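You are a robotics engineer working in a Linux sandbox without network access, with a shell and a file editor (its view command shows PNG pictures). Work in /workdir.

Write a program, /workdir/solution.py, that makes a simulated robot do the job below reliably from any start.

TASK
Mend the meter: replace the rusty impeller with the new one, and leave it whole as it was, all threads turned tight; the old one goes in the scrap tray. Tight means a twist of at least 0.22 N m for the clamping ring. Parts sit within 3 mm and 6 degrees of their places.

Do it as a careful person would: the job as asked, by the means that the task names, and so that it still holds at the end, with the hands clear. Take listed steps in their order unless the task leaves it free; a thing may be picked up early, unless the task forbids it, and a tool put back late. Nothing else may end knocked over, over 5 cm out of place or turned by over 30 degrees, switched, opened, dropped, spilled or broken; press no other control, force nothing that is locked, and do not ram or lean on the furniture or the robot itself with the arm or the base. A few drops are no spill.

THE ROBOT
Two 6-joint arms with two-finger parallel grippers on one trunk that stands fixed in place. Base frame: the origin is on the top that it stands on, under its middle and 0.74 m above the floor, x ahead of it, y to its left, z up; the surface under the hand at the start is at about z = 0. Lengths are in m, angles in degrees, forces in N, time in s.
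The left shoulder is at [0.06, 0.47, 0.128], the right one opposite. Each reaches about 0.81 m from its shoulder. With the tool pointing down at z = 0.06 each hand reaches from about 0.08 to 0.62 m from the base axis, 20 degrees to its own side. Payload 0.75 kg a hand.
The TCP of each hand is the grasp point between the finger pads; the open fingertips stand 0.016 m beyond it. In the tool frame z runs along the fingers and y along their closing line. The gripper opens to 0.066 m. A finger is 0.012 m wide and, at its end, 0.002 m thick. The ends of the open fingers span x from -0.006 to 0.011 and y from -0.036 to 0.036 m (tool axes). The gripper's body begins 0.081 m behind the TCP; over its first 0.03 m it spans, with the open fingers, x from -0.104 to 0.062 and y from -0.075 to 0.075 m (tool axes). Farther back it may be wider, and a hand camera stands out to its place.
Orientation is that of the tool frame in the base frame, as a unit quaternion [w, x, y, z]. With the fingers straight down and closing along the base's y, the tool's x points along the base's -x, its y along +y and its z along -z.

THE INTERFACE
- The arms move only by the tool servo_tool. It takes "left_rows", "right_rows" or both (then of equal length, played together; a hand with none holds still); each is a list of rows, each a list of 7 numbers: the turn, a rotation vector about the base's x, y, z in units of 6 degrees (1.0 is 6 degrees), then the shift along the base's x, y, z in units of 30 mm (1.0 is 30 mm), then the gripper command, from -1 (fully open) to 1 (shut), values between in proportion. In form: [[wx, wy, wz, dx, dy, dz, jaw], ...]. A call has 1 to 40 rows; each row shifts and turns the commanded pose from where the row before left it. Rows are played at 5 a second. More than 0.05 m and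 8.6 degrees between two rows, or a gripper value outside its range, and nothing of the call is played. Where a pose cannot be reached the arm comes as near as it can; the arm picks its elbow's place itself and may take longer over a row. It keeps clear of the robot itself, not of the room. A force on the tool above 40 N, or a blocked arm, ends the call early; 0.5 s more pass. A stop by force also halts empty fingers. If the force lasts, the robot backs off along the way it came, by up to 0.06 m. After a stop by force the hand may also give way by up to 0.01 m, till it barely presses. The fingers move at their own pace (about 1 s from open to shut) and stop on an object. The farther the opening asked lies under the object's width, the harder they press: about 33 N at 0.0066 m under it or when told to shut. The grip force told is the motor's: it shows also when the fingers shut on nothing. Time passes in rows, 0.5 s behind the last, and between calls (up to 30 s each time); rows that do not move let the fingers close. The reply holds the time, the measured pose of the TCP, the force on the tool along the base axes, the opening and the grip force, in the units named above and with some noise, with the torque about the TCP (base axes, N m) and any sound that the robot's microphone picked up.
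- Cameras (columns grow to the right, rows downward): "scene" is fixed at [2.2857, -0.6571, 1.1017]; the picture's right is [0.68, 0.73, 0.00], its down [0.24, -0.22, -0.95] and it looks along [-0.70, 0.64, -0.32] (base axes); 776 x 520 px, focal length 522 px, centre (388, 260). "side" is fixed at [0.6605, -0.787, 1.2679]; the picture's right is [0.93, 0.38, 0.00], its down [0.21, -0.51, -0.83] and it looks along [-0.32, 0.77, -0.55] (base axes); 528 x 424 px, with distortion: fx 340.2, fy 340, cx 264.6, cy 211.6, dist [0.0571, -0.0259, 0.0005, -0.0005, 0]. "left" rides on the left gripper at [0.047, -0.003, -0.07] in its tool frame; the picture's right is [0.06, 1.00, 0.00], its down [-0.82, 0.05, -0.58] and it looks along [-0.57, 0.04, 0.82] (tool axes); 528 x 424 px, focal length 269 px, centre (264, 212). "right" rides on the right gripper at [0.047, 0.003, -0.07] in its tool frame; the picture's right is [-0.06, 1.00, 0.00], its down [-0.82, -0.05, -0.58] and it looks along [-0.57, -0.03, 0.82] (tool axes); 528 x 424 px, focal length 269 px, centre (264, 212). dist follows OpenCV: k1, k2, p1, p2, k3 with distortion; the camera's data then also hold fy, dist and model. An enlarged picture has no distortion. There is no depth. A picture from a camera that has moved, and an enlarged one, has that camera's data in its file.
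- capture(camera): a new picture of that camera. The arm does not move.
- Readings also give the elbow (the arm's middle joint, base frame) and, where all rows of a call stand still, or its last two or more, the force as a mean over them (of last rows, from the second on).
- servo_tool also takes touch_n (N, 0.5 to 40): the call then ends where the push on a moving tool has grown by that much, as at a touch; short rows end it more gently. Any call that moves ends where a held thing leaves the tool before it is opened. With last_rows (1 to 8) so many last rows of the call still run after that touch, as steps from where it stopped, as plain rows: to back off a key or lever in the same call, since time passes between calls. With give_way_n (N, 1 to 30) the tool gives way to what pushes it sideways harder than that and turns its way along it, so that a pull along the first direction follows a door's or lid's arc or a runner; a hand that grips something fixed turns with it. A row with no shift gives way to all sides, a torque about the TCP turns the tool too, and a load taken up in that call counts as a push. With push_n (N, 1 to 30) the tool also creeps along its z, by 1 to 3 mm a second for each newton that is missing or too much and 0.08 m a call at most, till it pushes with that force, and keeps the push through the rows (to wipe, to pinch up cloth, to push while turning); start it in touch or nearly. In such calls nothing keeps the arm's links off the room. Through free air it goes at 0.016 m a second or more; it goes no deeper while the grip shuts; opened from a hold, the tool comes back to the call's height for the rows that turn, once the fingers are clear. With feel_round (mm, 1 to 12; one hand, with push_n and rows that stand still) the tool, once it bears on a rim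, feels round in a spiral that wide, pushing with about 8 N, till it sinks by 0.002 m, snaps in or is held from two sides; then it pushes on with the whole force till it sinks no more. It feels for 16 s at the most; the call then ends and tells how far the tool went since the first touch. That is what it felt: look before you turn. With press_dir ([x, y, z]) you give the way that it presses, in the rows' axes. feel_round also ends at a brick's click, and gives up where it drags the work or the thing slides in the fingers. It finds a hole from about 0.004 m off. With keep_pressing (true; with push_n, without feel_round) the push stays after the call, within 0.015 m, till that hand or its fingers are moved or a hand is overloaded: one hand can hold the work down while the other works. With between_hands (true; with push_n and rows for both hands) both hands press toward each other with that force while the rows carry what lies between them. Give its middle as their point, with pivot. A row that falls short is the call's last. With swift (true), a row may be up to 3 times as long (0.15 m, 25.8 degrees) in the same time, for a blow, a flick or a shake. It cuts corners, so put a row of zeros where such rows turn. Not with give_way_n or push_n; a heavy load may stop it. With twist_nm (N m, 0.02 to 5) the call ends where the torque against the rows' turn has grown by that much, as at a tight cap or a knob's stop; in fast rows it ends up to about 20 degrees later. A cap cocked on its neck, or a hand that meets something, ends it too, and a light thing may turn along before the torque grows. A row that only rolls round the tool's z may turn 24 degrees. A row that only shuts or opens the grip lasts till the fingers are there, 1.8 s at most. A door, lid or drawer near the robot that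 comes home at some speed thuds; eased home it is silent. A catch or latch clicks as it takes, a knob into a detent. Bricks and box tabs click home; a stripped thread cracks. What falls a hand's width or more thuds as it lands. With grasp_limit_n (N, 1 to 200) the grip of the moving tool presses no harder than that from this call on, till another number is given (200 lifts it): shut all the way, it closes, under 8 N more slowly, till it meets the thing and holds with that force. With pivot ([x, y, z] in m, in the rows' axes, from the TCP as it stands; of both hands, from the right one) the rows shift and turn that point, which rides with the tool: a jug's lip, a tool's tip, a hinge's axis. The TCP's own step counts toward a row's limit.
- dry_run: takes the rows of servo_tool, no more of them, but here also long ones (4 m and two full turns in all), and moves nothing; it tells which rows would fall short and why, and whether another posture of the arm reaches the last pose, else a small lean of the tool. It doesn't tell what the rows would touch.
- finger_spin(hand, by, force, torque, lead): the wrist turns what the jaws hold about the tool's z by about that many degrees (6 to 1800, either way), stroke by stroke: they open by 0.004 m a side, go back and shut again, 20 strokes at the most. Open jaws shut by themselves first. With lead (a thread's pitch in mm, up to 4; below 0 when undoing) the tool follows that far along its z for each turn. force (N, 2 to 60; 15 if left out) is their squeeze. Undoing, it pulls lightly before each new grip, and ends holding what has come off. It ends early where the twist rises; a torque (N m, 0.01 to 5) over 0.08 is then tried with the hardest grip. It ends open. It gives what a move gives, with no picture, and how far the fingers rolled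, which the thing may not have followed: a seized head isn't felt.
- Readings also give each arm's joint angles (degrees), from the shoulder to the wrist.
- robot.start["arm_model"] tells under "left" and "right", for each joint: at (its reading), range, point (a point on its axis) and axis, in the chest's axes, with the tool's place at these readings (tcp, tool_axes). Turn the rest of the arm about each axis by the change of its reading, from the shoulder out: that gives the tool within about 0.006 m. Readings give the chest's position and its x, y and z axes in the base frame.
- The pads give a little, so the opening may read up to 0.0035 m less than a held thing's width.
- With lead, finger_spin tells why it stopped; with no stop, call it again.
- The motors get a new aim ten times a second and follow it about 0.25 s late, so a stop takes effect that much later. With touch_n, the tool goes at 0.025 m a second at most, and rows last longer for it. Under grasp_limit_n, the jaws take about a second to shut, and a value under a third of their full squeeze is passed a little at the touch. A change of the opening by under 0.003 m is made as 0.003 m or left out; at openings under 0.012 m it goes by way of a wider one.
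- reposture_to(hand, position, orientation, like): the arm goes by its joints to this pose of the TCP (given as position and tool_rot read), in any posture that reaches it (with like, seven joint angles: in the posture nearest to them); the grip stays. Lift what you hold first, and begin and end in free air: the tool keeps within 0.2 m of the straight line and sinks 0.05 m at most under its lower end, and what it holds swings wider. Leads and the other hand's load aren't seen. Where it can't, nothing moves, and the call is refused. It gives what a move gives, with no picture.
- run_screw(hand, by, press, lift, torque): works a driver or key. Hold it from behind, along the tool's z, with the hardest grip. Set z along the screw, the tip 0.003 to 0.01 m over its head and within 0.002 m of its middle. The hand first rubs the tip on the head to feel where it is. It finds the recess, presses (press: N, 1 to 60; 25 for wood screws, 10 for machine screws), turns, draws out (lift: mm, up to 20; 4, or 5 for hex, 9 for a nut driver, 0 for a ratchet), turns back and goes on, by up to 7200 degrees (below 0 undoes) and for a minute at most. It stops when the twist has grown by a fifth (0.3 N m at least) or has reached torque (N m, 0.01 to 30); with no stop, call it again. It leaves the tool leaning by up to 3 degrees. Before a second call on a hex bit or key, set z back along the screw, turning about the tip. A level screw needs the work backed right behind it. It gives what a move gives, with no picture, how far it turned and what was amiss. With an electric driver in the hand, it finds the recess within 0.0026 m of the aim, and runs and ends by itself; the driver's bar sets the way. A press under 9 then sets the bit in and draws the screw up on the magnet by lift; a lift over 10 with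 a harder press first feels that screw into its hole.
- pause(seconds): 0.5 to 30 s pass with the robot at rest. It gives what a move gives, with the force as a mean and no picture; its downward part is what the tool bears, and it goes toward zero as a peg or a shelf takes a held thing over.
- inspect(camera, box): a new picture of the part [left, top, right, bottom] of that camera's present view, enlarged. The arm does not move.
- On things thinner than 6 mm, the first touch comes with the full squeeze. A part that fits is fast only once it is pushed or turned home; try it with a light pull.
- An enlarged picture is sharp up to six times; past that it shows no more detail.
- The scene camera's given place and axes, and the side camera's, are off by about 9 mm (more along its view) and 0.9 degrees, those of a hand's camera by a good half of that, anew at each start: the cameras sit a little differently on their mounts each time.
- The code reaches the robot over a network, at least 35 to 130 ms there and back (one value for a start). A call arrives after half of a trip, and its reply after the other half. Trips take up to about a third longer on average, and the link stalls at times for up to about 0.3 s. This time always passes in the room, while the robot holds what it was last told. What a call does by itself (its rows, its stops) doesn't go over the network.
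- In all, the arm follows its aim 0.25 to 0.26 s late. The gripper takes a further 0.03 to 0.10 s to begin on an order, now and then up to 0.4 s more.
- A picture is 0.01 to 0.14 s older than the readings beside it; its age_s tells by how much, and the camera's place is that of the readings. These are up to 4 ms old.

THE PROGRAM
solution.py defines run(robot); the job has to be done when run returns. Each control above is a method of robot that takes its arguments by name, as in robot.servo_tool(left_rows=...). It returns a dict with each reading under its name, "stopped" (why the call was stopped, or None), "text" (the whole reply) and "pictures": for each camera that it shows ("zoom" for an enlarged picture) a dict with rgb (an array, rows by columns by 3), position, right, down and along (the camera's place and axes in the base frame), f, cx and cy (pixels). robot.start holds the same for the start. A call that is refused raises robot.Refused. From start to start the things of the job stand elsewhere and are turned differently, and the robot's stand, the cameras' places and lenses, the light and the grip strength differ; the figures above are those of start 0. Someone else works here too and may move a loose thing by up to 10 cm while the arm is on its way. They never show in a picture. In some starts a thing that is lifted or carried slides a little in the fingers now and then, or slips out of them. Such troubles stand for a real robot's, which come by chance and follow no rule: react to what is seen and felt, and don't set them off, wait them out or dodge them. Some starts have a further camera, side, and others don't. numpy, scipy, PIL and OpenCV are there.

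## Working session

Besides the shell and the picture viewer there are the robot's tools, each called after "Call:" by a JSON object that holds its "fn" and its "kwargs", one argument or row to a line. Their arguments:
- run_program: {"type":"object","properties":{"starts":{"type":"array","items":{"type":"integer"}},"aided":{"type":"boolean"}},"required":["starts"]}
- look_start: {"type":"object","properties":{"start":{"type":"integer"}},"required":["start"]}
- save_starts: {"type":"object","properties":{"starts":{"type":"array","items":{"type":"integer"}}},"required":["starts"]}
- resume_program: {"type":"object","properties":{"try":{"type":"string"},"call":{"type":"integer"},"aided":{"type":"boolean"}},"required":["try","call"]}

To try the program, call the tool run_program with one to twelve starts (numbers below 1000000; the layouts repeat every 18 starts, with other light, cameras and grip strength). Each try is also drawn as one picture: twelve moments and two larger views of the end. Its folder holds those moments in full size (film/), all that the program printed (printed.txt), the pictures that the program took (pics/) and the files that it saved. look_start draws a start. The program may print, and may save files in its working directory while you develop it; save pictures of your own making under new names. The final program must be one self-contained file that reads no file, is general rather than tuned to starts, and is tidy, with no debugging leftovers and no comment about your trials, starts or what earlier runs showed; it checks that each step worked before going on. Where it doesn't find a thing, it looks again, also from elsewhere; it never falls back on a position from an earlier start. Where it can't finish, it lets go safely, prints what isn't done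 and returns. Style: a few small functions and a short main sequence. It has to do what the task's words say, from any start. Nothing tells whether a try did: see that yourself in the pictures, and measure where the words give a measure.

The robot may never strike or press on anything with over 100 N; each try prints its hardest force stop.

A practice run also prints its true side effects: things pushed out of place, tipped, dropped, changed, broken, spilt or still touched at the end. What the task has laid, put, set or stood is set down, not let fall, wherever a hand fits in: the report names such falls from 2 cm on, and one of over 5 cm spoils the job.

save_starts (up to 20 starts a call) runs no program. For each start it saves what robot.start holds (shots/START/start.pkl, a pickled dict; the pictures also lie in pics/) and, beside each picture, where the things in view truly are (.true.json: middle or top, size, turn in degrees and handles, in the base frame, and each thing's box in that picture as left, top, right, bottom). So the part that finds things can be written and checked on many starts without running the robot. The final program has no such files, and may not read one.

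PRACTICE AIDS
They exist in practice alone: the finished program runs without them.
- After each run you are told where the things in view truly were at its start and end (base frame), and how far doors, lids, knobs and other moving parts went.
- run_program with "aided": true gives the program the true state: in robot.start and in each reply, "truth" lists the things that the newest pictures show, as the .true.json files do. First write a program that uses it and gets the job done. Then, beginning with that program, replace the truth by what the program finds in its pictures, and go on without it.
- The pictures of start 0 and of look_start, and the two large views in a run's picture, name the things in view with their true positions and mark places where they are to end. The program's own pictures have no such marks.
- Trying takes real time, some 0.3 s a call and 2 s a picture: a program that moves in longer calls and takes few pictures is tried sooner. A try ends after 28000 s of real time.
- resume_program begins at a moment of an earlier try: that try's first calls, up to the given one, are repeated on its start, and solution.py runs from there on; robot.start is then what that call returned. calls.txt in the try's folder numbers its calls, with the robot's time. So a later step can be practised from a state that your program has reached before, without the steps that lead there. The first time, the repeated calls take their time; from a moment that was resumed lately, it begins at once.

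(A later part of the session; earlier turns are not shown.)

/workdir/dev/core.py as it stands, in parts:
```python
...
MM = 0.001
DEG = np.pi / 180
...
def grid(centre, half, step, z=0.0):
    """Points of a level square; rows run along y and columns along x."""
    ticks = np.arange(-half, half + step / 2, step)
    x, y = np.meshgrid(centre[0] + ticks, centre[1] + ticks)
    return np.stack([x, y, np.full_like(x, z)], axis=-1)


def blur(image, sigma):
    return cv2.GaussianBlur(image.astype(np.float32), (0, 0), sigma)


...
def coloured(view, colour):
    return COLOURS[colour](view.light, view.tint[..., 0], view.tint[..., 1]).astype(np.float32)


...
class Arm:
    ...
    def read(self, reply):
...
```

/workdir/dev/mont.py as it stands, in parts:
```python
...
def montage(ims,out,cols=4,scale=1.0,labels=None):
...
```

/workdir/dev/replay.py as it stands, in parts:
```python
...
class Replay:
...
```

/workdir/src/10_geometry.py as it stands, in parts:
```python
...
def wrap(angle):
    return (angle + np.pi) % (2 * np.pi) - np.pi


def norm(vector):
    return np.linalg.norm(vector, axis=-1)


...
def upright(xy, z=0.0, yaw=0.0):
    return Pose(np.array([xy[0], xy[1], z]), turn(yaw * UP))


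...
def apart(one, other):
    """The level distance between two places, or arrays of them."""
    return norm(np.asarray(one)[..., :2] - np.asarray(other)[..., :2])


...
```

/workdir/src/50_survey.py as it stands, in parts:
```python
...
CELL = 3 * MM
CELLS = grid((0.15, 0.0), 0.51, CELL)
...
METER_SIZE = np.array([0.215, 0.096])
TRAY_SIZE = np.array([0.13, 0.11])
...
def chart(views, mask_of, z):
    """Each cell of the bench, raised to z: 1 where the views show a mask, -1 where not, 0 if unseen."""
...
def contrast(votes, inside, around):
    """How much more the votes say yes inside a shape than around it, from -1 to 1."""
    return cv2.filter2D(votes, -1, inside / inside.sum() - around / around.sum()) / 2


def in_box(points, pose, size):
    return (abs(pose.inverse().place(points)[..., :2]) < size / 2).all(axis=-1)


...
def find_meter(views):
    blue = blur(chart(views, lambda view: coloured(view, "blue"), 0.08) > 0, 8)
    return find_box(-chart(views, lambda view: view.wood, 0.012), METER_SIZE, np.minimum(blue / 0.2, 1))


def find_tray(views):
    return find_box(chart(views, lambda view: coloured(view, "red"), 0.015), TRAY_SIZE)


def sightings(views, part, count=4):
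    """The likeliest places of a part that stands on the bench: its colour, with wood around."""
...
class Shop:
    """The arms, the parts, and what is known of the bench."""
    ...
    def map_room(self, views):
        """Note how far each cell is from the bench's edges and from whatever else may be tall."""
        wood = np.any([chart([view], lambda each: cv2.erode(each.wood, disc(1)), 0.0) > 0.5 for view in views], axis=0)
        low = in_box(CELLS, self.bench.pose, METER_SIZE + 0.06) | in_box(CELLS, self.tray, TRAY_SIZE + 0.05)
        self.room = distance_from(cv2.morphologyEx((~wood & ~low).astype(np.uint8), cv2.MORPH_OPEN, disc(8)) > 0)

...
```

```bash
cd /workdir; cat src/50_survey.py; cat dev/lib0.py dev/replay.py dev/data.py dev/sv2.py dev/build.py dev/mont.py; ls runs my ck dev
```

```text
# ------------------------------------------------------- what is where on the bench

CELL = 3 * MM
CELLS = grid((0.15, 0.0), 0.51, CELL)
HIGH = 0.32
METER_SIZE = np.array([0.215, 0.096])
TRAY_SIZE = np.array([0.13, 0.11])
GRIPPER_OUTLINE = np.array([[x, y, 0] for x in (-0.104, -0.05, 0, 0.065) for y in (-0.075, 0, 0.075)])


def chart(views, mask_of, z):
    """Each cell of the bench, raised to z: 1 where the views show a mask, -1 where not, 0 if unseen."""
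    votes = weights = 0
    for view in views:
        weight = view.sample(view.clear.astype(np.float32), CELLS + z * UP) / norm(CELLS - view.pose.p) ** 4
        votes = votes + weight * (2 * view.sample(mask_of(view).astype(np.float32), CELLS + z * UP) - 1)
        weights = weights + weight
    return (votes / (weights + 0.5)).astype(np.float32)


def contrast(votes, inside, around):
    """How much more the votes say yes inside a shape than around it, from -1 to 1."""
    return cv2.filter2D(votes, -1, inside / inside.sum() - around / around.sum()) / 2


def in_box(points, pose, size):
    return (abs(pose.inverse().place(points)[..., :2]) < size / 2).all(axis=-1)


def find_box(votes, size, weight=1.0):
    """The pose of the box of a given size that the votes show best, or None."""
    patch, best = grid((0, 0), 45 * CELL, CELL), (0.35, None)
    for yaw in np.arange(0, np.pi, 3 * DEG):
        inside, wider = (in_box(patch, upright([0, 0], yaw=yaw), size + margin) for margin in (0, 0.03))
        scores = weight * contrast(votes, inside, wider & ~inside)
        if scores.max() > best[0]:
            best = scores.max(), upright(CELLS.reshape(-1, 3)[scores.argmax()], yaw=yaw)
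    return best[1]


def find_meter(views):
    blue = blur(chart(views, lambda view: coloured(view, "blue"), 0.08) > 0, 8)
    return find_box(-chart(views, lambda view: view.wood, 0.012), METER_SIZE, np.minimum(blue / 0.2, 1))


def find_tray(views):
    return find_box(chart(views, lambda view: coloured(view, "red"), 0.015), TRAY_SIZE)


def sightings(views, part, count=4):
    """The likeliest places of a part that stands on the bench: its colour, with wood around."""
    radius, z = (17 * MM, 14 * MM) if part.vaned else (part.drums[0, 0], part.drums[0, 2] + part.grip)
    away = norm(grid((0, 0), 18 * CELL, CELL))
    inside, around = away < radius, (away > radius + 8 * MM) & (away < radius + 18 * MM)
    scores = np.minimum(contrast(chart(views, lambda view: coloured(view, part.colour), z), inside, around),
                        contrast(-chart(views, lambda view: view.wood, z), inside, around))
    places = []
    while len(places) < count and scores.max() > 0.1:
        places.append(upright(CELLS.reshape(-1, 3)[scores.argmax()], part.grip))
        scores[apart(CELLS, places[-1].p) < 0.04] = 0
    return places


def distance_from(mask):
    return cv2.distanceTransform((~mask).astype(np.uint8), cv2.DIST_L2, 5) * CELL


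def at_cells(values, points):
    column, row = np.moveaxis(np.clip((points - CELLS[0, 0])[..., :2] / CELL, 0, len(CELLS) - 1).round().astype(int), -1, 0)
    return values[row, column]


class Shop:
    """The arms, the parts, and what is known of the bench."""

    def __init__(self, robot):
        self.bench = Bench()
        self.arms = [Arm(robot, name, self.bench) for name in ("left", "right")]
        self.parts = make_parts()
        self.tray = None
        self.room = np.zeros(CELLS.shape[:2])
        self.blocked = []

    def seat(self, part):
        return self.bench.pose.raised(part.seat)

    def in_meter(self, part):
        return apart(part.pose.p, self.bench.pose.p) < 0.01

    def map_room(self, views):
        """Note how far each cell is from the bench's edges and from whatever else may be tall."""
        wood = np.any([chart([view], lambda each: cv2.erode(each.wood, disc(1)), 0.0) > 0.5 for view in views], axis=0)
        low = in_box(CELLS, self.bench.pose, METER_SIZE + 0.06) | in_box(CELLS, self.tray, TRAY_SIZE + 0.05)
        self.room = distance_from(cv2.morphologyEx((~wood & ~low).astype(np.uint8), cv2.MORPH_OPEN, disc(8)) > 0)

    def free_spot(self, part, arms):
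        """A place on bare bench, near the meter and in easy reach of the given arms."""
        meter = self.bench.pose
        others = [other.pose.p for other in self.parts if other is not part and other.pose] + self.blocked
        way = np.min([at_cells(self.room, CELLS + share * (meter.p - CELLS)) for share in np.linspace(0, 0.8, 9)], axis=0)
        spare = [self.room - 0.11, way - 0.08, apart(CELLS, meter.p) - 0.12,
                 distance_from(in_box(CELLS, meter, METER_SIZE)) - 0.055,
                 distance_from(in_box(CELLS, self.tray, TRAY_SIZE)) - 0.055]
        spare += [apart(CELLS, place) - 0.085 for place in others]
        for arm in arms:
            spare += [0.55 - apart(CELLS, arm.chain.shoulder), apart(CELLS, arm.chain.shoulder) - 0.23]
        spare = np.min(spare, axis=0)
        best = (np.minimum(spare, 0.03) - 0.05 * apart(CELLS, meter.p)).argmax()
        if spare.flat[best] < -0.02:
            raise Trouble(f"there is no free place for the {part.name}")
        return upright(CELLS.reshape(-1, 3)[best], part.grip)

    def yaw_at(self, arm, point):
        """A yaw of the hand at a place that keeps the gripper's body off tall things."""
        def cost(pose):
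            room = at_cells(self.room, pose.place(GRIPPER_OUTLINE))
            return np.maximum(0.03 - room, 0).sum() + 0.01 * abs(arm.wrist(pose))

        rolls = np.arange(-WRIST_RANGE, WRIST_RANGE + 0.01, 15 * DEG)
        for pose in sorted((pointing_down(point, point[2], arm.chain.bearing(point) + roll) for roll in rolls), key=cost):
            if norm(point[:2]) > 0.2 or arm.fits_at(pose.nudged(-0.01 * np.r_[point[:2] / norm(point[:2]), 1, 0, 0, 0])):
                return pose.yaw
        raise Trouble("the hand does not fit in beside the robot's trunk")

    def arm_for(self, *poses):
        """The arm that reaches all the poses best, or None."""
        arm = min(self.arms, key=lambda arm: max(arm.chain.overreach(pose.p) for pose in poses))
        return arm if max(arm.chain.overreach(pose.p) for pose in poses) < -0.012 else None

    def make_way(self, working=None):
        """Park every arm but the working one high up on its own side."""
        for arm in self.arms:
            place = (0.3, 0.45 * arm.side)
            if arm is not working and apart(arm.pose.p, place) > 0.03:
                arm.travel(pointing_down(place, HIGH, arm.chain.bearing(place)), HIGH)


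def sweep(arm, place, z, take):
    """Six pictures all round from one place."""
    way = 1 if arm.wrist(arm.pose) < 0 else -1
    arm.travel(pointing_down(place, z, arm.chain.bearing(place) - way * WRIST_RANGE), z)
    views = [take()]
    for _ in range(5):
        arm.roll(way * 60 * DEG)
        views.append(take())
    return views


def calibrate(shop):
    """Look round with both hands and fit their cameras; return the views and their factors."""
    for arm in shop.arms:
        arm.rise(HIGH)
        arm.glide(pointing_down((0.22, 0.22 * arm.side), HIGH, arm.pose.yaw))
    sweeps = [sweep(arm, arm.pose.p, HIGH, arm.picture) for arm in shop.arms]
    factors = []
    for arm, views in zip(shop.arms, sweeps):
        arm.wood, arm.mount = wood_tint(views), calibrate_mount(views, arm.mount)
        for view in views:
            arm.develop(view)
            factors += shop.bench.link(view, 0.1) + [near(view, np.repeat([6 * MM, 6 * DEG], 3))]
    adjust(sweeps[0] + sweeps[1], factors)
    for arm, views in zip(shop.arms, sweeps):
        arm.learn(views)
    return sweeps[0] + sweeps[1], factors


def measure_meter(shop, views, factors):
    """Fix the meter's pose, and the scale of the map, on the bolts of its base plate."""
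    bench = shop.bench
    arm = shop.arm_for(bench.pose.raised(0.13))
    if arm is None:
        raise Trouble("the meter is out of reach")
    shop.make_way(arm)
    close, bolts = [], []
    for z, across in (0.22, 90), (0.22, -90), (0.17, 90), (0.17, -90), (0.2, 0), (0.2, 180):
        pose = pointing_down(bench.pose.p, z, bench.pose.yaw + across * DEG)
        roll = np.clip(arm.wrist(pose), -WRIST_RANGE, WRIST_RANGE)
        arm.travel(pointing_down(pose.p, z, arm.chain.bearing(pose.p) + roll), z)
        close.append(arm.picture())
        links = bench.link(close[-1], 0.04) + [near(close[-1], np.repeat([6 * MM, 3 * DEG], 3))]
        adjust(close[-1:], links)
        arm.learn(close[-1:])
        factors, bolts = factors + links, bolts + bench.bolt_factors(close[-1], 14 * MM)
        if len(bolts) >= 6:
            break
    else:
        raise Trouble("the bolts of the meter's base plate do not show")
    adjust(views + close + [bench], factors + bolts + [near(bench, [0.05, 0.05, 1e-5, 1e-5, 1e-5, 0.3])])
    for arm in shop.arms:
        arm.learn([])


def survey(shop):
    """Find the meter, the scrap tray and the new impeller."""
    views, factors = calibrate(shop)
    new, more = shop.parts[-1], []
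    for place in (0.34, 0.16), (0.14, 0.2), None:
        meter, tray, places = find_meter(views + more), find_tray(views + more), sightings(views + more, new)
        if meter and tray and places:
            break
        if place is None:
            raise Trouble("the meter, the tray or the new impeller is nowhere to be seen")
        more = [view for arm in shop.arms for view in sweep(arm, (place[0], place[1] * arm.side), HIGH, arm.look)]
    shop.bench.pose, shop.tray, new.pose = meter, tray, places[0]
    shop.map_room(views + more)
    measure_meter(shop, views, factors)
    for part in shop.parts[:-1]:
        part.pose = shop.seat(part)
import numpy as np, pickle, time
from scipy.spatial.transform import Rotation as Rot
np.set_printoptions(precision=4, suppress=True, linewidth=200)
DOWN=np.array([[-1,0,0],[0,1,0],[0,0,-1.]])
def rv(v): return Rot.from_rotvec(v).as_matrix()
def lg(R): return Rot.from_matrix(R).as_rotvec()
def Rz(d): return rv([0,0,np.radians(d)])
def down(yaw,pitch=0,roll=0): return Rz(yaw)@rv([0,np.radians(pitch),0])@rv([np.radians(roll),0,0])@DOWN
def pose(r,h):
    q=r[h+'_tool_rot']
    return np.array(r[h+'_position']), Rot.from_quat([q[1],q[2],q[3],q[0]]).as_matrix()
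class Log:
    def __init__(s,robot):
        s.robot=robot; s.start=robot.start; s.Refused=robot.Refused; s.log=[]; s.last=dict(robot.start); s.f=open('log.txt','w'); s.extra={}
        s.log.append(dict(name='start',kw={},r=s.strip(robot.start),extra={}))
    def strip(s,r): return {k:v for k,v in r.items()}
    def say(s,*a): print(*a,file=s.f,flush=True)
    def __getattr__(s,n):
        def call(**kw):
            r=getattr(s.robot,n)(**kw)
            if 'time_s' in r: s.last=r
            s.log.append(dict(name=n,kw=kw,r=s.strip(r),extra=dict(s.extra),last={k:v for k,v in s.last.items() if k!='pictures'}))
            return r
        return call
    def save(s): pickle.dump(s.log,open('log.pkl','wb'))
class Arm:
    def __init__(s,robot,h):
        s.robot=robot; s.h=h; s.p,s.R=pose(robot.start,h); s.jaw=-1
        if robot.start[h+'_grasp_force']>5: s.jaw=1
    def read(s): return pose(s.robot.last,s.h)
    def rows(s,p,R,jaw,v=0.03,w=6):
        d=p-s.p; a=np.degrees(lg(R@s.R.T))
        n=max(1,int(np.ceil(max(np.linalg.norm(d)/v,np.linalg.norm(a)/w))))
        s.p=np.array(p,float); s.R=R; s.jaw=jaw
        return [[*(a/6/n),*(d/0.03/n),jaw] for _ in range(n)]
    def play(s,rows,**kw):
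        s.robot.extra[s.h]=(s.p.copy(),s.R.copy())
        rows=[[float(x) for x in r] for r in rows]
        for i in range(0,len(rows),40):
            r=s.robot.servo_tool(**{s.h+'_rows':rows[i:i+40]},**kw)
            if r['stopped']: s.robot.say('STOP',r['stopped']); break
        return r
    def move(s,p,R=None,jaw=None,v=0.03,w=6,**kw):
        return s.play(s.rows(np.array(p,float),s.R if R is None else R,s.jaw if jaw is None else jaw,v,w),**kw)
    def show(s,tag=''):
        r=s.robot.last; h=s.h; p,R=s.read()
        s.robot.say(tag,'t',r['time_s'],'p',p,'err',np.round((p-s.p)*1000,1),np.round(np.degrees(lg(R@s.R.T)),1),'F',r[h+'_force'],'M',r[h+'_moment'],'w',r[h+'_grip_width'],r[h+'_grasp_force'],r['stopped'])
    def snap(s): return s.robot.capture(camera=s.h)
import sys; sys.path.insert(0,'/workdir/dev')
from core import *
import pickle, time, glob
from mont import montage
np.set_printoptions(precision=4, suppress=True, linewidth=200)
U=np.repeat([1000,57.3],3)
class Replay:
    def __init__(s,run):
        s.log=pickle.load(open(f'/workdir/runs/{run}/log.pkl','rb')); s.start=s.log[0]['r']; s.i=0
    def capture(s,camera): return s.log[s.i]['r']
    def things(s):
        d={}
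        for e in s.log:
            for t in e['r'].get('truth') or []:
                if 'centre' in t: d.setdefault(t['name'],t)
        return d
def survey_views(run,n=12):
    R=Replay(run); arms={h:Arm(R,h) for h in('left','right')}; V={h:[] for h in arms}
    for R.i,e in enumerate(R.log):
        if e['name']=='servo_tool':
            for a in arms.values(): a.read(e['r'])
        if e['name']=='capture' and sum(map(len,V.values()))<n: h=e['kw']['camera']; V[h].append(arms[h].picture())
    return R,list(arms.values()),list(V.values())
from replay import *
NAMES={'meter hood':'hood','meter register':'register','clamping ring':'ring','sealing plate':'plate','new impeller':'new impeller','rusty impeller':'rusty impeller'}
HEIGHT={'hood':.054,'register':.026,'ring':.016,'plate':.028,'new impeller':.05,'rusty impeller':.05}
def labelled(runs):
    for run in runs:
        L=pickle.load(open(f'/workdir/runs/{run}/log.pkl','rb'))
        for i,e in enumerate(L):
            if 'pose' not in e: continue
            h=e['kw']['camera']; v=View(e['r']['pictures'][h],Pose(*e['pose'])); balance(v,e['wood']); m=Pose(*e['mount'])
            v.opening=e['last'].get(h+'_grip_width',.066); v.holding=e['last'].get(h+'_grasp_force',0)>5
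            v.clear=1-finger_shadow(v,m,v.opening); v.tool=v.pose@m.inverse(); v.tag=f'{run[:3]}.{run[9:]}:{i}'; v.extra=e
            v.things={NAMES[t['name']]:t for t in e['r'].get('truth') or [] if t['name'] in NAMES}
            yield v
RUNS0=[f'{r:03d}_start0' for r in (7,10,11,12,13,17,18)]
PARTS={p.name:p for p in make_parts()}
def true_pose(p,t): return upright(t['centre'],t['centre'][2]-HEIGHT[p.name]/2+p.grip,t['yaw']*DEG)
def draw(v,p,pose,r=None,size=300):
    c=v.pixels(pose.place([0,0,-p.grip/2])); r=r or 1.5*v.f*.034/norm(pose.p-v.pose.p); k=size/2/r
    im=cv2.warpAffine(v.rgb[...,::-1]*(.6+.4*v.clear[...,None]),np.array([[k,0,size/2-k*c[0]],[0,k,size/2-k*c[1]]]),(size,size),flags=cv2.INTER_CUBIC).clip(0,255).astype(np.uint8)
    P=p.edges[:,0]; P=P[p.shows(P,pose.inverse().place(v.pose.p))]
    for q in (v.pixels(pose.place(P))-c)*k+size/2: cv2.circle(im,(int(q[0]*16),int(q[1]*16)),14,(0,255,0),-1,cv2.LINE_AA,4)
    return im
from replay import *
class RR(Replay):
    def __getattr__(s,n):
        def call(**kw):
            s.i+=1; return s.log[s.i]['r']
        return call
ims=[];labs=[]
for run in sorted(glob.glob('/workdir/my/020_*.pkl')):
    m0,m1,VV,T=pickle.load(open(run,'rb')); V=VV[0]+VV[1]; R=Replay(run.split('/')[-1][:-4]); shop=Shop(R); t0=time.time()
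    meter,tray,pl=find_meter(V),find_tray(V),sightings(V,shop.parts[-1])
    e=lambda P,n:(np.round((P.p[:2]-T[n]['centre'][:2])*1000),round(wrap(2*(P.yaw-T[n]['yaw']*DEG))/2/DEG))
    print(run[-11:],e(meter,'meter hood'),e(tray,'scrap tray'),e(pl[0],'new impeller')[0],len(pl),'%.1f'%(time.time()-t0))
    shop.bench.pose,shop.tray,shop.parts[-1].pose=meter,tray,pl[0]; shop.map_room(V)
    im=cv2.cvtColor(np.clip(shop.room*1200,0,255).astype(np.uint8),cv2.COLOR_GRAY2BGR); im[shop.room==0]=(80,0,0)
    im[in_box(CELLS,meter,METER_SIZE)]=(200,100,0); im[in_box(CELLS,tray,TRAY_SIZE)]=(0,0,200)
    arm=shop.arm_for(meter.raised(.13))
    for p in shop.parts[:4]: p.pose=shop.free_spot(p,[arm]); im[apart(CELLS,p.pose.p)<p.drums[0,0]]=(0,200,0)
    try: sp=shop.free_spot(shop.parts[4],shop.arms); im[apart(CELLS,sp.p)<.018]=(200,0,200)
    except Trouble as x: print(x)
    for k,P in enumerate(pl): im[apart(CELLS,P.p)<(.018 if k==0 else .008)]=(0,255,255)
    ims.append(im[::-1].copy()); labs.append(run[-11:-4]+arm.name)
montage(ims,'/workdir/my/t.png',5,1,labs)
import glob,sys
src=''.join(open(f).read() for f in sorted(glob.glob('/workdir/src/*.py')))
open('/workdir/dev/core.py','w').write(src.rstrip()+'\n')
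if 'sol' in sys.argv: open('/workdir/solution.py','w').write(src.rstrip()+'\n')
import sys,glob,cv2,numpy as np,os
def montage(ims,out,cols=4,scale=1.0,labels=None):
    r=[]
    H=max(i.shape[0] for i in ims);W=max(i.shape[1] for i in ims)
    for k,im in enumerate(ims):
        c=np.zeros((H,W,3),np.uint8); c[:im.shape[0],:im.shape[1]]=im
        c=cv2.resize(c,None,fx=scale,fy=scale,interpolation=cv2.INTER_AREA if scale<=1 else cv2.INTER_CUBIC)
        if labels: cv2.putText(c,str(labels[k]),(5,c.shape[0]-8),0,0.5,(0,255,255),1)
        r.append(c)
    while len(r)%cols: r.append(r[0]*0)
    cv2.imwrite(out,np.vstack([np.hstack(r[i:i+cols]) for i in range(0,len(r),cols)]))
if __name__=='__main__':
    out,cols,scale=sys.argv[1],int(sys.argv[2]),float(sys.argv[3]); fs=sys.argv[4:]
    montage([cv2.imread(f) for f in fs],out,cols,scale,[os.path.basename(f)[:-4] for f in fs])
ck:
hoodon.pkl
nearly.pkl
newdone.pkl
newin.pkl
open.pkl
plate.pkl
ring.pkl
ringoff.pkl
ringoff2.pkl
ringover.pkl
tight.pkl

dev:
__pycache__
an1.py
an2.py
bench.py
build.py
core.py
data.py
exp.py
lib0.py
mont.py
patchck.py
pf1.py
pf2.py
replay.py
sfm.py
sv1.py
sv2.py

my:
019_start0.pkl
019_start10.pkl
019_start11.pkl
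019_start13.pkl
019_start14.pkl
019_start16.pkl
019_start17.pkl
019_start2.pkl
019_start5.pkl
019_start6.pkl
019_start8.pkl
019_start9.pkl
020_start1.pkl
020_start10.pkl
020_start12.pkl
020_start13.pkl
020_start15.pkl
020_start17.pkl
020_start2.pkl
020_start5.pkl
020_start7.pkl
m.png
m007.png
m011.png
m1.png
mosaics.png
scene_0.png
scene_1.png
scene_2.png
side_0.png
side_1.png
side_2.png
t.png

runs:
002_start0
003_start0
004_start0
005_start1
005_start4
005_start7
006_start0
007_start0
008_start0
009_start0
010_start0
011_start0
012_start0
013_start0
014_start0
015_start0
015_start1
015_start4
016_start0
016_start1
016_start4
016_start7
017_start0
018_start0
019_start0
019_start10
019_start11
019_start13
019_start14
019_start16
019_start17
019_start2
019_start5
019_start6
019_start8
019_start9
020_start1
020_start10
020_start12
020_start13
020_start15
020_start17
020_start2
020_start5
020_start7
```

View /workdir/start0/pics/000_side.png

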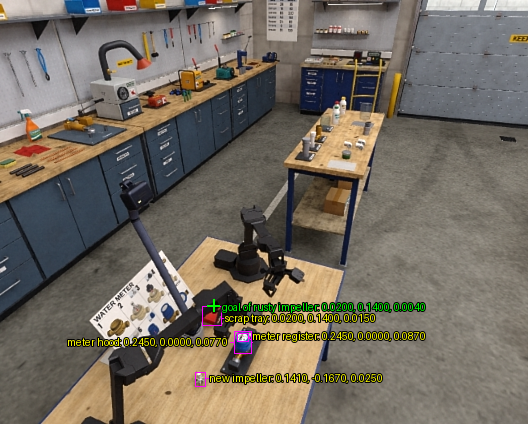

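```bash
cd /workdir; cat dev/exp.py; cat solution.py; df -h /workdir | tail -1; du -sh runs; ls runs/020_start1; cat runs/020_start1/printed.txt | head
```

```text
import sys; sys.path.insert(0,'/workdir/dev')
from core import *
from lib0 import Log
np.set_printoptions(precision=4, suppress=True, linewidth=200)
U=np.repeat([1000,57.3],3)
def show(a,tag='',t=None):
    r=a.reply; a.robot.say(tag,'t',r['time_s'],'p',a.pose.p,'yaw',round(a.pose.yaw/DEG,1),'miss',np.round(a.pose.step_to(t)*U,1) if t is not None else '','F',a.force,'M',a.moment,'w',a.opening,r[a.name+'_grasp_force'],r['stopped'] or '',r.get('sound',''))
def look(a,B,tag=''):
    v=a.picture(); p0=v.pose; F=B.links(v,.03)+B.bolt_factors(v,.006)
    cov=adjust([v],F+[near(v,np.repeat([.004,1.5*DEG],3))]); a.learn([v])
    if v.grain: B.views.append(v)
    a.robot.log[-1]['pose']=tuple(v.pose); a.robot.log[-1]['mount']=tuple(a.mount); a.robot.log[-1]['wood']=a.wood; a.robot.log[-1]['meter']=tuple(B.pose)
    a.robot.say('  look',tag,len(a.robot.log)-1,len(F),np.round(p0.step_to(v.pose)*U,2),'sd',np.round(np.sqrt(np.diag(cov))*U,2))
    return v
def truth(robot,tag=''):
    r=[e for e in robot.log if e['r'].get('truth')][-1]['r']
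    for t in r['truth']:
        if 'centre' in t and t['name'] not in('scrap tray','water meter leaflet'): robot.say('    ',tag,t['name'],t['centre'],t['size'],t['yaw'],t['tilt'],t['foot_top_z'])
def setup(robot,h='right',M=(.245,0)):
    a=Arm(robot,h); o=Arm(robot,'left' if h=='right' else 'right'); s=1 if h=='left' else -1
    o.glide(pointing_down((.3,-.45*s),.32,0))
    V=[]
    for xy,z,yaw in(((.25,.2*s),.3,0),((.25,.2*s),.3,-90*s),((M[0]-.04,M[1]),.2,0),(M,.15,0)):
        a.glide(pointing_down(xy,z,yaw*DEG)); V.append(a.picture())
    a.wood=wood_tint(V); m=calibrate_mount(V,a.mount); B=Bench(); B.pose=upright(M,0,np.pi/2); F=[near(B,np.full(6,1e-5))]
    for v in V:
        balance(v,a.wood); v.pose=v.pose@a.mount.inverse()@m; v.clear=1-finger_shadow(v,m,.066)
        F+=B.links(v,.06)+[near(v,np.repeat([.006,.1],3))]; B.views.append(v)
    a.mount=m; adjust(V,F); FB=[f for v in V for f in B.bolt_factors(v,.012)]; adjust(V,F+FB); a.learn(V)
    robot.say('bolts',len(FB),'mount',np.round(a.told_mount.step_to(m)*U,1),'err',np.round(a.error(a.joints)*U,1))
    return a,B
def main(go):
    def run(robot):
        robot=Log(robot)
        try: go(robot)
        finally: robot.save()
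    return run
import pickle,os
def ckpt(robot,name,a,*rest):
    r=a.robot; a.robot=None
    n=len(robot.log)-1+getattr(robot,'offset0',0) if 'offset0' in robot.__dict__ else len(robot.log)-1
    pickle.dump((n,a,rest),open(f'/workdir/ck/{name}.pkl','wb')); a.robot=r
    robot.say('CKPT',name,os.path.basename(os.getcwd()),n)
def resume(robot,name):
    n,a,rest=pickle.load(open(f'/workdir/ck/{name}.pkl','rb')); a.robot=robot; robot.offset0=n
    if not hasattr(a,'friction'): a.friction=np.array([FRICTION_LAG]*2)
    return (a,*rest)
def tools(a):
    def to(xy,z,yaw=0,speed=.1,n=1,**o):
        t=pointing_down(xy,z,yaw*DEG)
        for i in range(n):
            a.glide(t,speed,**o); show(a,'to',t)
    return to
import sys; sys.path.insert(0,'/workdir/dev')
from exp import *
@main
def run(robot):
    arms=[Arm(robot,'left'),Arm(robot,'right')]
    for a,s in zip(arms,(1,-1)):
        a.glide(pointing_down(a.pose.p*[1,1,0]*.7+np.array([.22,.22*s,0])*.3,.32,a.pose.yaw)); show(a)
        xy=(.22,.22*s); a.glide(pointing_down(xy,.32,a.chain.bearing(xy)+s*150*DEG)); show(a)
    for a,s in zip(arms,(1,-1)):
        for k in range(6):
            if k: a.roll(-s*60*DEG)
            a.picture()
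    a=arms[1]
    a.glide(pointing_down((.22,-.22),.25,a.chain.bearing((.22,-.22))))
    for xy in ((.067,-.067),(.03,-.07),(.09,0)):
      for z in (.05,.13):
        for dy in range(-135,136,45):
            t=pointing_down(xy,z,a.chain.bearing(xy)+dy*DEG); st=a.command.step_to(t)
            r=robot.dry_run(right_rows=[[*(st[3:]/6/DEG).tolist(),*(st[:3]/.03).tolist(),-1]])
            robot.say(xy,z,round(t.yaw/DEG),r['text'][:200].replace('\n',' | '))
/dev/vda        252G  7.6G   74G  10% /
927M	runs
calls.txt
film
film.png
log.pkl
log.txt
pics
printed.txt
solution.py
```

```bash
cd /workdir; python3 - <<'E'
import re
s=open('src/50_survey.py').read()
old=s[s.index('def sightings'):s.index('def distance_from')]
s=s.replace(old,'')
s=s.replace('''    def free_spot(self, part, arms):''','''    def sightings(self, views, part, count=3):
        """The likeliest places of a part that stands on the bench: its colour, with wood all round."""
        radius, z = (17 * MM, 14 * MM) if part.vaned else (part.drums[0, 0], part.drums[0, 2] + part.grip)
        away = norm(grid((0, 0), 18 * CELL, CELL))
        inside, around = away < radius, (away > radius + 8 * MM) & (away < radius + 18 * MM)
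        scores = np.minimum(contrast(chart(views, lambda view: coloured(view, part.colour), z), inside, around),
                            contrast(-chart(views, lambda view: view.wood, z), inside, around))
        scores[(self.room < 0.02) | in_box(CELLS, self.bench.pose, METER_SIZE) | in_box(CELLS, self.tray, TRAY_SIZE)] = 0
        places = []
        while len(places) < count and scores.max() > 0.1:
            places.append(upright(CELLS.reshape(-1, 3)[scores.argmax()], part.grip)); self.sc=getattr(self,'sc',[])+[round(float(scores.max()),2)]
            scores[apart(CELLS, places[-1].p) < 0.04] = 0
        return places

    def free_spot(self, part, arms):''')
open('src/50_survey.py','w').write(s)
E
python3 dev/build.py; cat > dev/sv2.py <<'E'
from replay import *
ims=[];labs=[]
for run in sorted(glob.glob('/workdir/my/020_*.pkl')):
    m0,m1,VV,T=pickle.load(open(run,'rb')); V=VV[0]+VV[1]; R=Replay(run.split('/')[-1][:-4]); shop=Shop(R); t0=time.time()
    meter,tray=find_meter(V),find_tray(V)
    shop.bench.pose,shop.tray=meter,tray; shop.map_room(V); pl=shop.sightings(V,shop.parts[-1])
    e=lambda P,n:(np.round((P.p[:2]-T[n]['centre'][:2])*1000),round(wrap(2*(P.yaw-T[n]['yaw']*DEG))/2/DEG))
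    print(run[-11:],e(meter,'meter hood'),e(tray,'scrap tray'),[e(p,'new impeller')[0] for p in pl],getattr(shop,'sc',0),'%.1f'%(time.time()-t0))
    c=chart(V,lambda v:coloured(v,'white'),.014); w=chart(V,lambda v:v.wood,.014)
    im=np.dstack([(c+1)*127,(w+1)*127,(shop.room>.02)*255]).astype(np.uint8)
    i,j=((np.array(T['new impeller']['centre'][:2])-CELLS[0,0,:2])/CELL).round().astype(int)
    ims.append(cv2.resize(im[j-40:j+40,i-40:i+40][::-1],None,fx=3,fy=3,interpolation=0)); labs.append(run[-11:-4])
montage(ims,'/workdir/my/t.png',5,1,labs)
E
cd dev; python3 sv2.py
```

```text
_start1.pkl (array([ 1., -3.]), 0) (array([-8., -5.]), 0) [array([-213., -230.]), array([ 0., -2.]), array([-207., -119.])] [0.66, 0.64, 0.51] 1.7
start10.pkl (array([1., 4.]), -3) (array([13.,  5.]), 0) [array([-438., -164.]), array([-726.,  268.]), array([ 6., -8.])] [0.58, 0.39, 0.37] 1.3
start12.pkl (array([-3.,  7.]), 0) (array([0., 7.]), 3) [array([-6.,  4.]), array([192., 115.]), array([264.,  37.])] [0.55, 0.51, 0.42] 1.4
start13.pkl (array([ 6., -1.]), -3) (array([3., 2.]), 0) [array([ 5., -1.]), array([245., -22.]), array([170., -97.])] [0.67, 0.57, 0.44] 1.3
start15.pkl (array([-2.,  0.]), 0) (array([-8., -2.]), 0) [array([ 1., -3.]), array([-176., -156.]), array([-164., -102.])] [0.63, 0.53, 0.19] 1.4
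start17.pkl (array([ 4., -1.]), 3) (array([-2.,  2.]), 0) [array([291.,  46.]), array([0., 4.]), array([210., -29.])] [0.63, 0.59, 0.48] 1.3
_start2.pkl (array([2., 1.]), -3) (array([-1.,  4.]), -3) [array([-66., -50.]), array([-3.,  1.]), array([-144.,   13.])] [0.6, 0.57, 0.42] 1.4
_start5.pkl (array([ 7., -5.]), 0) (array([ 4., -6.]), 0) [array([ 5., -5.]), array([-337.,   -8.]), array([-256.,   58.])] [0.62, 0.48, 0.38] 1.3
_start7.pkl (array([4., 3.]), 0) (array([-5., -2.]), 0) [array([-213., -124.]), array([ 3., -1.]), array([-198.,  -73.])] [0.66, 0.53, 0.34] 1.3
```

View /workdir/my/t.png

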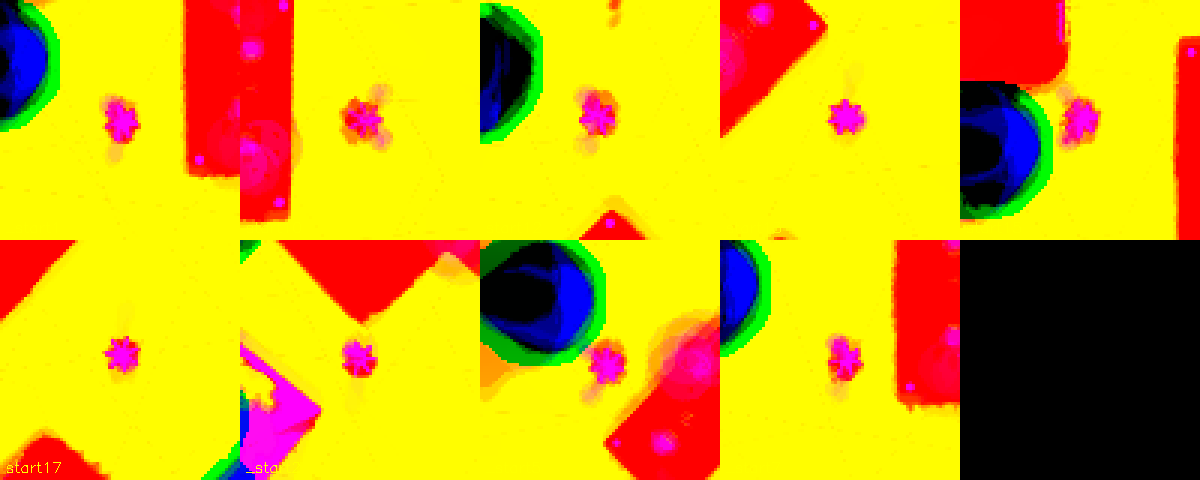

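```bash
cd /workdir; python3 - <<'E'
s=open('src/50_survey.py').read()
old=s[s.index('        away = norm(grid((0, 0), 18 * CELL, CELL))'):s.index('        places = []\n')]
s=s.replace(old,'''        away = norm(grid((0, 0), 18 * CELL, CELL))
        inside, around = away < radius, (away > radius + 10 * MM) & (away < radius + 25 * MM)
        known = in_box(CELLS, self.bench.pose, METER_SIZE + 0.01) | in_box(CELLS, self.tray, TRAY_SIZE + 0.01)
        known |= norm(CELLS) < TRUNK_RADIUS
        stuff = (1 - chart(views, lambda view: view.wood, z)) / 2 * ~known
        colour = (1 + chart(views, lambda view: coloured(view, part.colour), z)) / 2 * stuff
        scores = cv2.filter2D(colour, -1, inside / inside.sum()) - 2 * cv2.filter2D(stuff, -1, around / around.sum())
''')
s=s.replace('HIGH = 0.32\n','HIGH = 0.32\nTRUNK_RADIUS = 0.06\n')
open('src/50_survey.py','w').write(s)
E
python3 dev/build.py; cd dev; python3 sv2.py; python3 -c "
import pickle;x=pickle.load(open('/workdir/my/019_start0.pkl','rb'))" 2>&1 | tail -1; cat sv1.py
```

```text
_start1.pkl (array([ 1., -3.]), 0) (array([-8., -5.]), 0) [array([ 0., -2.]), array([-213., -233.]), array([-207., -125.])] [0.62, 0.43, 0.1] 1.6
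start10.pkl (array([1., 4.]), -3) (array([13.,  5.]), 0) [array([ 3., -2.]), array([-438., -158.])] [0.3, 0.29] 1.3
start12.pkl (array([-3.,  7.]), 0) (array([0., 7.]), 3) [array([-3.,  4.])] [0.51] 1.4
start13.pkl (array([ 6., -1.]), -3) (array([3., 2.]), 0) [array([ 5., -1.]), array([242., -22.])] [0.63, 0.22] 1.4
start15.pkl (array([-2.,  0.]), 0) (array([-8., -2.]), 0) [array([ 1., -3.]), array([-176., -153.])] [0.59, 0.11] 1.3
start17.pkl (array([ 4., -1.]), 3) (array([-2.,  2.]), 0) [array([0., 4.]), array([288.,  46.]), array([-201.,  124.])] [0.56, 0.3, 0.23] 1.4
_start2.pkl (array([2., 1.]), -3) (array([-1.,  4.]), -3) [array([-3.,  1.]), array([-66., -47.])] [0.49, 0.27] 1.5
_start5.pkl (array([ 7., -5.]), 0) (array([ 4., -6.]), 0) [array([ 5., -5.])] [0.52] 1.3
_start7.pkl (array([4., 3.]), 0) (array([-5., -2.]), 0) [array([ 3., -1.]), array([-213., -124.])] [0.5, 0.5] 1.4
from replay import *
ims=[];labs=[]
for run in sorted(glob.glob('/workdir/runs/020_*')):
    run=run.split('/')[-1]; R,arms,VV=survey_views(run); B=Bench(); F=[]; t0=time.time(); nl=[]
    for a,V in zip(arms,VV):
        a.wood=wood_tint(V); m=calibrate_mount(V,a.mount)
        for v in V:
            balance(v,a.wood); v.pose=v.pose@a.mount.inverse()@m; v.clear=1-finger_shadow(v,m,.066)
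            L=B.links(v,.10); nl.append(len(L)); F+=L+[near(v,np.repeat([.006,.1],3))]
            if v.grain: B.views.append(v)
        a.mount=m
    V=VV[0]+VV[1]; t1=time.time(); cov=adjust(V,F)
    for a,W in zip(arms,VV): a.learn(W)
    res=[np.median(abs(f[1](*[t.pose for t in f[0]]))) for f in F if f[2]]
    print(run,nl,'res max %.2f'%max(res),'t %.1f %.1f'%(t1-t0,time.time()-t1),[np.round(a.error(a.joints)*U,1) for a in arms],[np.round(a.wood,2) for a in arms])
    P=grid((.15,0),.5,.002); acc=0;W=0
    for v in V:
        w=v.sample(v.clear.astype(np.float32),P)/norm(P-v.pose.p)**6*(((P-v.pose.p)@v.pose.R[:,2])>0)
        acc=acc+v.sample(v.rgb.astype(np.float32),P)*w[...,None]; W=W+w
    im=(acc/(W[...,None]+1e-9)).astype(np.uint8)[...,::-1].copy()
    px=lambda p:(int((p[0]-.15+.5)/.002),int((p[1]+.5)/.002))
    for n,t in R.things().items(): cv2.drawMarker(im,px(t['centre']),(0,255,0),cv2.MARKER_CROSS,8)
    for p in((0,0),(.06,.47),(.06,-.47)): cv2.drawMarker(im,px(p),(255,0,255),cv2.MARKER_CROSS,8)
    for p in((.06,.47),(.06,-.47)): cv2.circle(im,px(p),int(.54/.002),(255,0,255),1)
    ims.append(im[::-1]); labs.append(run)
    pickle.dump((arms[0].mount,arms[1].mount,VV,R.things()),open(f'/workdir/my/{run}.pkl','wb'))
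montage(ims,'/workdir/my/mosaics.png',4,1,labs)
```

```bash
cd /workdir; python3 - <<'E'
s=open('src/50_survey.py').read()
old=s[s.index('        scores = cv2.filter2D(colour'):s.index('        places = []\n')]
s=s.replace(old,'''        scores = np.minimum(cv2.filter2D(colour, -1, inside / inside.sum()), 0.45 + 0.1 * blur(colour, 5))
        scores -= cv2.filter2D(2 * colour + 0.5 * stuff, -1, around / around.sum())
''')
open('src/50_survey.py','w').write(s)
E
python3 dev/build.py; cd dev; python3 sv2.py
```

```text
_start1.pkl (array([ 1., -3.]), 0) (array([-8., -5.]), 0) [array([0., 1.]), array([-54., 202.])] [0.47, 0.1] 1.7
start10.pkl (array([1., 4.]), -3) (array([13.,  5.]), 0) [array([ 3., -2.])] [0.35] 1.3
start12.pkl (array([-3.,  7.]), 0) (array([0., 7.]), 3) [array([-6.,  7.])] [0.46] 1.3
start13.pkl (array([ 6., -1.]), -3) (array([3., 2.]), 0) [array([ 5., -1.])] [0.48] 1.3
start15.pkl (array([-2.,  0.]), 0) (array([-8., -2.]), 0) [array([-2., -6.])] [0.46] 1.3
start17.pkl (array([ 4., -1.]), 3) (array([-2.,  2.]), 0) [array([0., 1.]), array([-198.,  127.])] [0.48, 0.35] 1.3
_start2.pkl (array([2., 1.]), -3) (array([-1.,  4.]), -3) [array([-3., -2.])] [0.47] 1.2
_start5.pkl (array([ 7., -5.]), 0) (array([ 4., -6.]), 0) [array([ 5., -8.]), array([77., 10.])] [0.43, 0.12] 1.3
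_start7.pkl (array([4., 3.]), 0) (array([-5., -2.]), 0) [array([ 3., -1.])] [0.47] 1.3
```

```bash
cd /workdir; for r in 010 011 012 013 017 018; do echo "#### $r"; cat runs/${r}_start0/solution.py | tail -n +3; done
```

```text
#### 010
@main
def run(robot):
    a,B=resume(robot,'ringoff'); M=(.245,0); to=tools(a)
    to(M,.12,-22); to(M,.1,-22); to(M,.088,-22); to(M,.081,-22); look(a,B)
    for k in range(9):
        a.set_opening(0); show(a,'shut')
        a.push(.1); show(a,'ease')
        a.roll(180*DEG); show(a,'turn')
        z0=a.pose.p[2]
        a.push(4); show(a,'pull'); look(a,B); truth(robot)
        if a.pose.p[2]>z0+.004: break
        a.push(0); show(a,'back')
        a.set_opening(.066); show(a,'open')
        a.roll(-180*DEG); show(a,'rollback')
    to(M,.11,158); to(M,.13,158); to(M,.13,0); look(a,B); truth(robot)
    robot.pause(seconds=.5); ckpt(robot,'ringoff2',a,B)
#### 011
@main
def run(robot):
    a,B=resume(robot,'ringoff2'); M=(.245,0); to=tools(a)
    S=(.36,-.06)
    to(S,.13); to(S,.04); look(a,B); truth(robot)
    for z in (.028,.022,.018): to(S,z)
    a.push(-2); show(a,'push'); look(a,B); truth(robot)
    a.push(0); a.set_opening(.066); to(S,.07); look(a,B); truth(robot); to(S,.13)
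    to((.19,0),.11); look(a,B); robot.inspect(camera='right',box=[150,150,380,380])
    to((.245,-.10),.10,90); look(a,B); robot.inspect(camera='right',box=[150,200,380,420])
    to(M,.13); look(a,B); to(M,.11); a.set_opening(.04); to(M,.098); to(M,.09); look(a,B)
    a.set_opening(0); show(a,'shut'); look(a,B); truth(robot)
    robot.pause(seconds=.5); ckpt(robot,'plate',a,B)
    for z in (.094,.1,.11,.13): to(M,z)
    look(a,B); truth(robot)
    S=(.13,-.28)
    to(S,.13); to(S,.055); look(a,B); truth(robot)
    for z in (.043,.037,.033): to(S,z)
    a.push(-2); show(a,'push'); look(a,B); truth(robot)
    a.push(0); a.set_opening(.066); to(S,.08); look(a,B); truth(robot); to(S,.13)
    to((.19,0),.11); look(a,B); robot.inspect(camera='right',box=[150,150,380,380])
    to(M,.12); look(a,B); to((.29,0),.1); look(a,B); robot.inspect(camera='right',box=[150,0,380,200]); truth(robot)
    robot.pause(seconds=.5); ckpt(robot,'open',a,B)
#### 012
@main
def run(robot):
    a,B=resume(robot,'open'); M=(.245,0); to=tools(a)
    to(M,.125); a.set_opening(.03); to(M,.105); look(a,B); to(M,.09); to(M,.082); look(a,B)
    a.set_opening(0); show(a,'shut'); look(a,B); truth(robot)
    for z in (.09,.1,.115,.135): to(M,z)
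    look(a,B); truth(robot)
    S=(.25,-.29)
    to(S,.135); to(S,.075); look(a,B); truth(robot)
    for z in (.064,.058,.054): to(S,z)
    a.push(-1); show(a,'push'); look(a,B); truth(robot)
    a.push(0); a.set_opening(.04); to(S,.1); a.set_opening(.066); look(a,B); truth(robot); to(S,.13)
    to((.19,0),.11); look(a,B); robot.inspect(camera='right',box=[150,150,380,380])
    to((.26,0),.1); look(a,B); robot.inspect(camera='right',box=[150,0,380,200])
    N=(.141,-.167)
    to((.26,0),.13); to((.141,-.25),.12,90); to((.141,-.25),.06,90); look(a,B); robot.inspect(camera='right',box=[180,180,350,350]);
    to((.141,-.25),.1,90); to(N,.1); look(a,B); a.set_opening(.035); to(N,.075); to(N,.063); look(a,B); to(N,.054)
    a.set_opening(0); show(a,'shut'); look(a,B); truth(robot)
    to(N,.135); to(M,.145); to(M,.13); look(a,B); truth(robot)
    robot.pause(seconds=.5); ckpt(robot,'newin',a,B)
    for z in (.12,.11,.1,.094,.088,.084,.081): to(M,z)
    a.push(-2); show(a,'push'); look(a,B); truth(robot)
    a.push(0); a.set_opening(.03); to(M,.12); a.set_opening(.066); look(a,B); truth(robot)
    robot.pause(seconds=.5); ckpt(robot,'newdone',a,B)
#### 013
@main
def run(robot):
    a,B=resume(robot,'newdone'); M=(.245,0); to=tools(a)
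    S=(.13,-.277)
    to(M,.13); to(S,.13); to(S,.08); look(a,B); a.set_opening(.045); to(S,.055); to(S,.042); to(S,.035)
    a.set_opening(0); show(a,'shut'); truth(robot)
    to(S,.14); to(M,.15); to(M,.13); look(a,B); truth(robot)
    for z in (.12,.11,.102,.096,.091): to(M,z)
    a.press(8); show(a,'push'); look(a,B); truth(robot)
    a.press(0); a.set_opening(.045); to(M,.13); a.set_opening(.066); look(a,B); truth(robot)
    S=(.361,-.061)
    to(S,.12); to(S,.07); look(a,B); to(S,.045); to(S,.03); to(S,.021); look(a,B)
    a.set_opening(0); show(a,'shut'); look(a,B); truth(robot)
    to(S,.13); to(M,.135,158); to(M,.115,158); look(a,B); truth(robot)
    robot.pause(seconds=.5); ckpt(robot,'ringover',a,B)
    for z in (.105,.097,.091,.086): to(M,z,158)
    a.press(7); show(a,'push'); look(a,B); truth(robot)
    for k in range(9):
        for i in range(2):
            a.roll(-90*DEG,twist_nm=.3); show(a,'turn')
            if a.reply['stopped']: break
        st=a.reply['stopped']
        if st: robot.say(a.reply['text'])
        look(a,B); truth(robot)
        if st: break
        a.press(0); a.set_opening(.066); show(a,'open')
        a.roll(180*DEG); show(a,'rollback')
        a.set_opening(0); a.press(7); show(a,'shut')
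    robot.pause(seconds=.5); ckpt(robot,'tight',a,B)
#### 017
@main
def run(robot):
    a,B=resume(robot,'ringover'); M=(.245,0); to=tools(a)
    for z,v in ((.11,.08),(.098,.04),(.091,.02),(.086,.02),(.081,.02),(.076,.02)): to(M,z,158,v)
    look(a,B); truth(robot)
    for k in range(9):
        a.roll(-180*DEG,step=(22 if k<4 else 4)*DEG,twist_nm=.15); show(a,'turn'); robot.say(a.reply['text'][-300:] if a.reply['stopped'] else '')
        stopped=a.reply['stopped']
        look(a,B); truth(robot)
        if stopped: break
        a.set_opening(.066); show(a,'open')
        a.roll(180*DEG); show(a,'rollback')
        to(M,.079,158,.02); to(M,.077,158,.02)
        a.set_opening(0); show(a,'shut')
    robot.pause(seconds=.5); ckpt(robot,'nearly',a,B)
    for k in range(25):
        a.roll(-1.5*DEG); show(a,'turn')
        if a.moment[2]>.7: break
    look(a,B); truth(robot)
    robot.pause(seconds=.5); ckpt(robot,'tight',a,B)
#### 018
@main
def run(robot):
    a,B=resume(robot,'tight'); M=(.245,0); to=tools(a)
    a.set_opening(.066); show(a,'open'); y=a.pose.yaw/DEG
    to(a.pose.p,.11,y,.05); to(M,.15,0); look(a,B); truth(robot)
    def down(xy,z,yaw=0,extra=()):
        for dz,v in ((.022,.06),(.011,.03),(.005,.02),(0,.02),*extra): to(xy,z+dz,yaw,v)
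    for P,zb,zm,hover in (((.22,-.201),.023,.097,.135),((.342,-.16),.05,.1,.175)):
        to(P,.15); to(P,zb+.06); look(a,B); down(P,zb); a.set_opening(0); show(a,'shut'); look(a,B); truth(robot)
        to(P,hover+.01); to(M,hover+.01); to(M,hover,0,.04); look(a,B); truth(robot)
        if zb>.03: to(M,.162,0,.03); to(M,.155,0,.02); to(M,.147,0,.02); to(M,.135,0,.03); look(a,B); truth(robot)
        down(M,zm,0,((-.005,.02),)); look(a,B); truth(robot)
        if zb>.03:
            robot.pause(seconds=.5); ckpt(robot,'hoodon',a,B)
            for dz in (.01,.02,.03): to(M,zm-dz,0,.03); robot.say(a.reply['text'][-200:]); look(a,B); truth(robot)
            to(M,a.pose.p[2]+.001,0,.03)
        a.set_opening(.066); show(a,'open'); to(M,.13,0,.05); to(M,.16); look(a,B); truth(robot)
```

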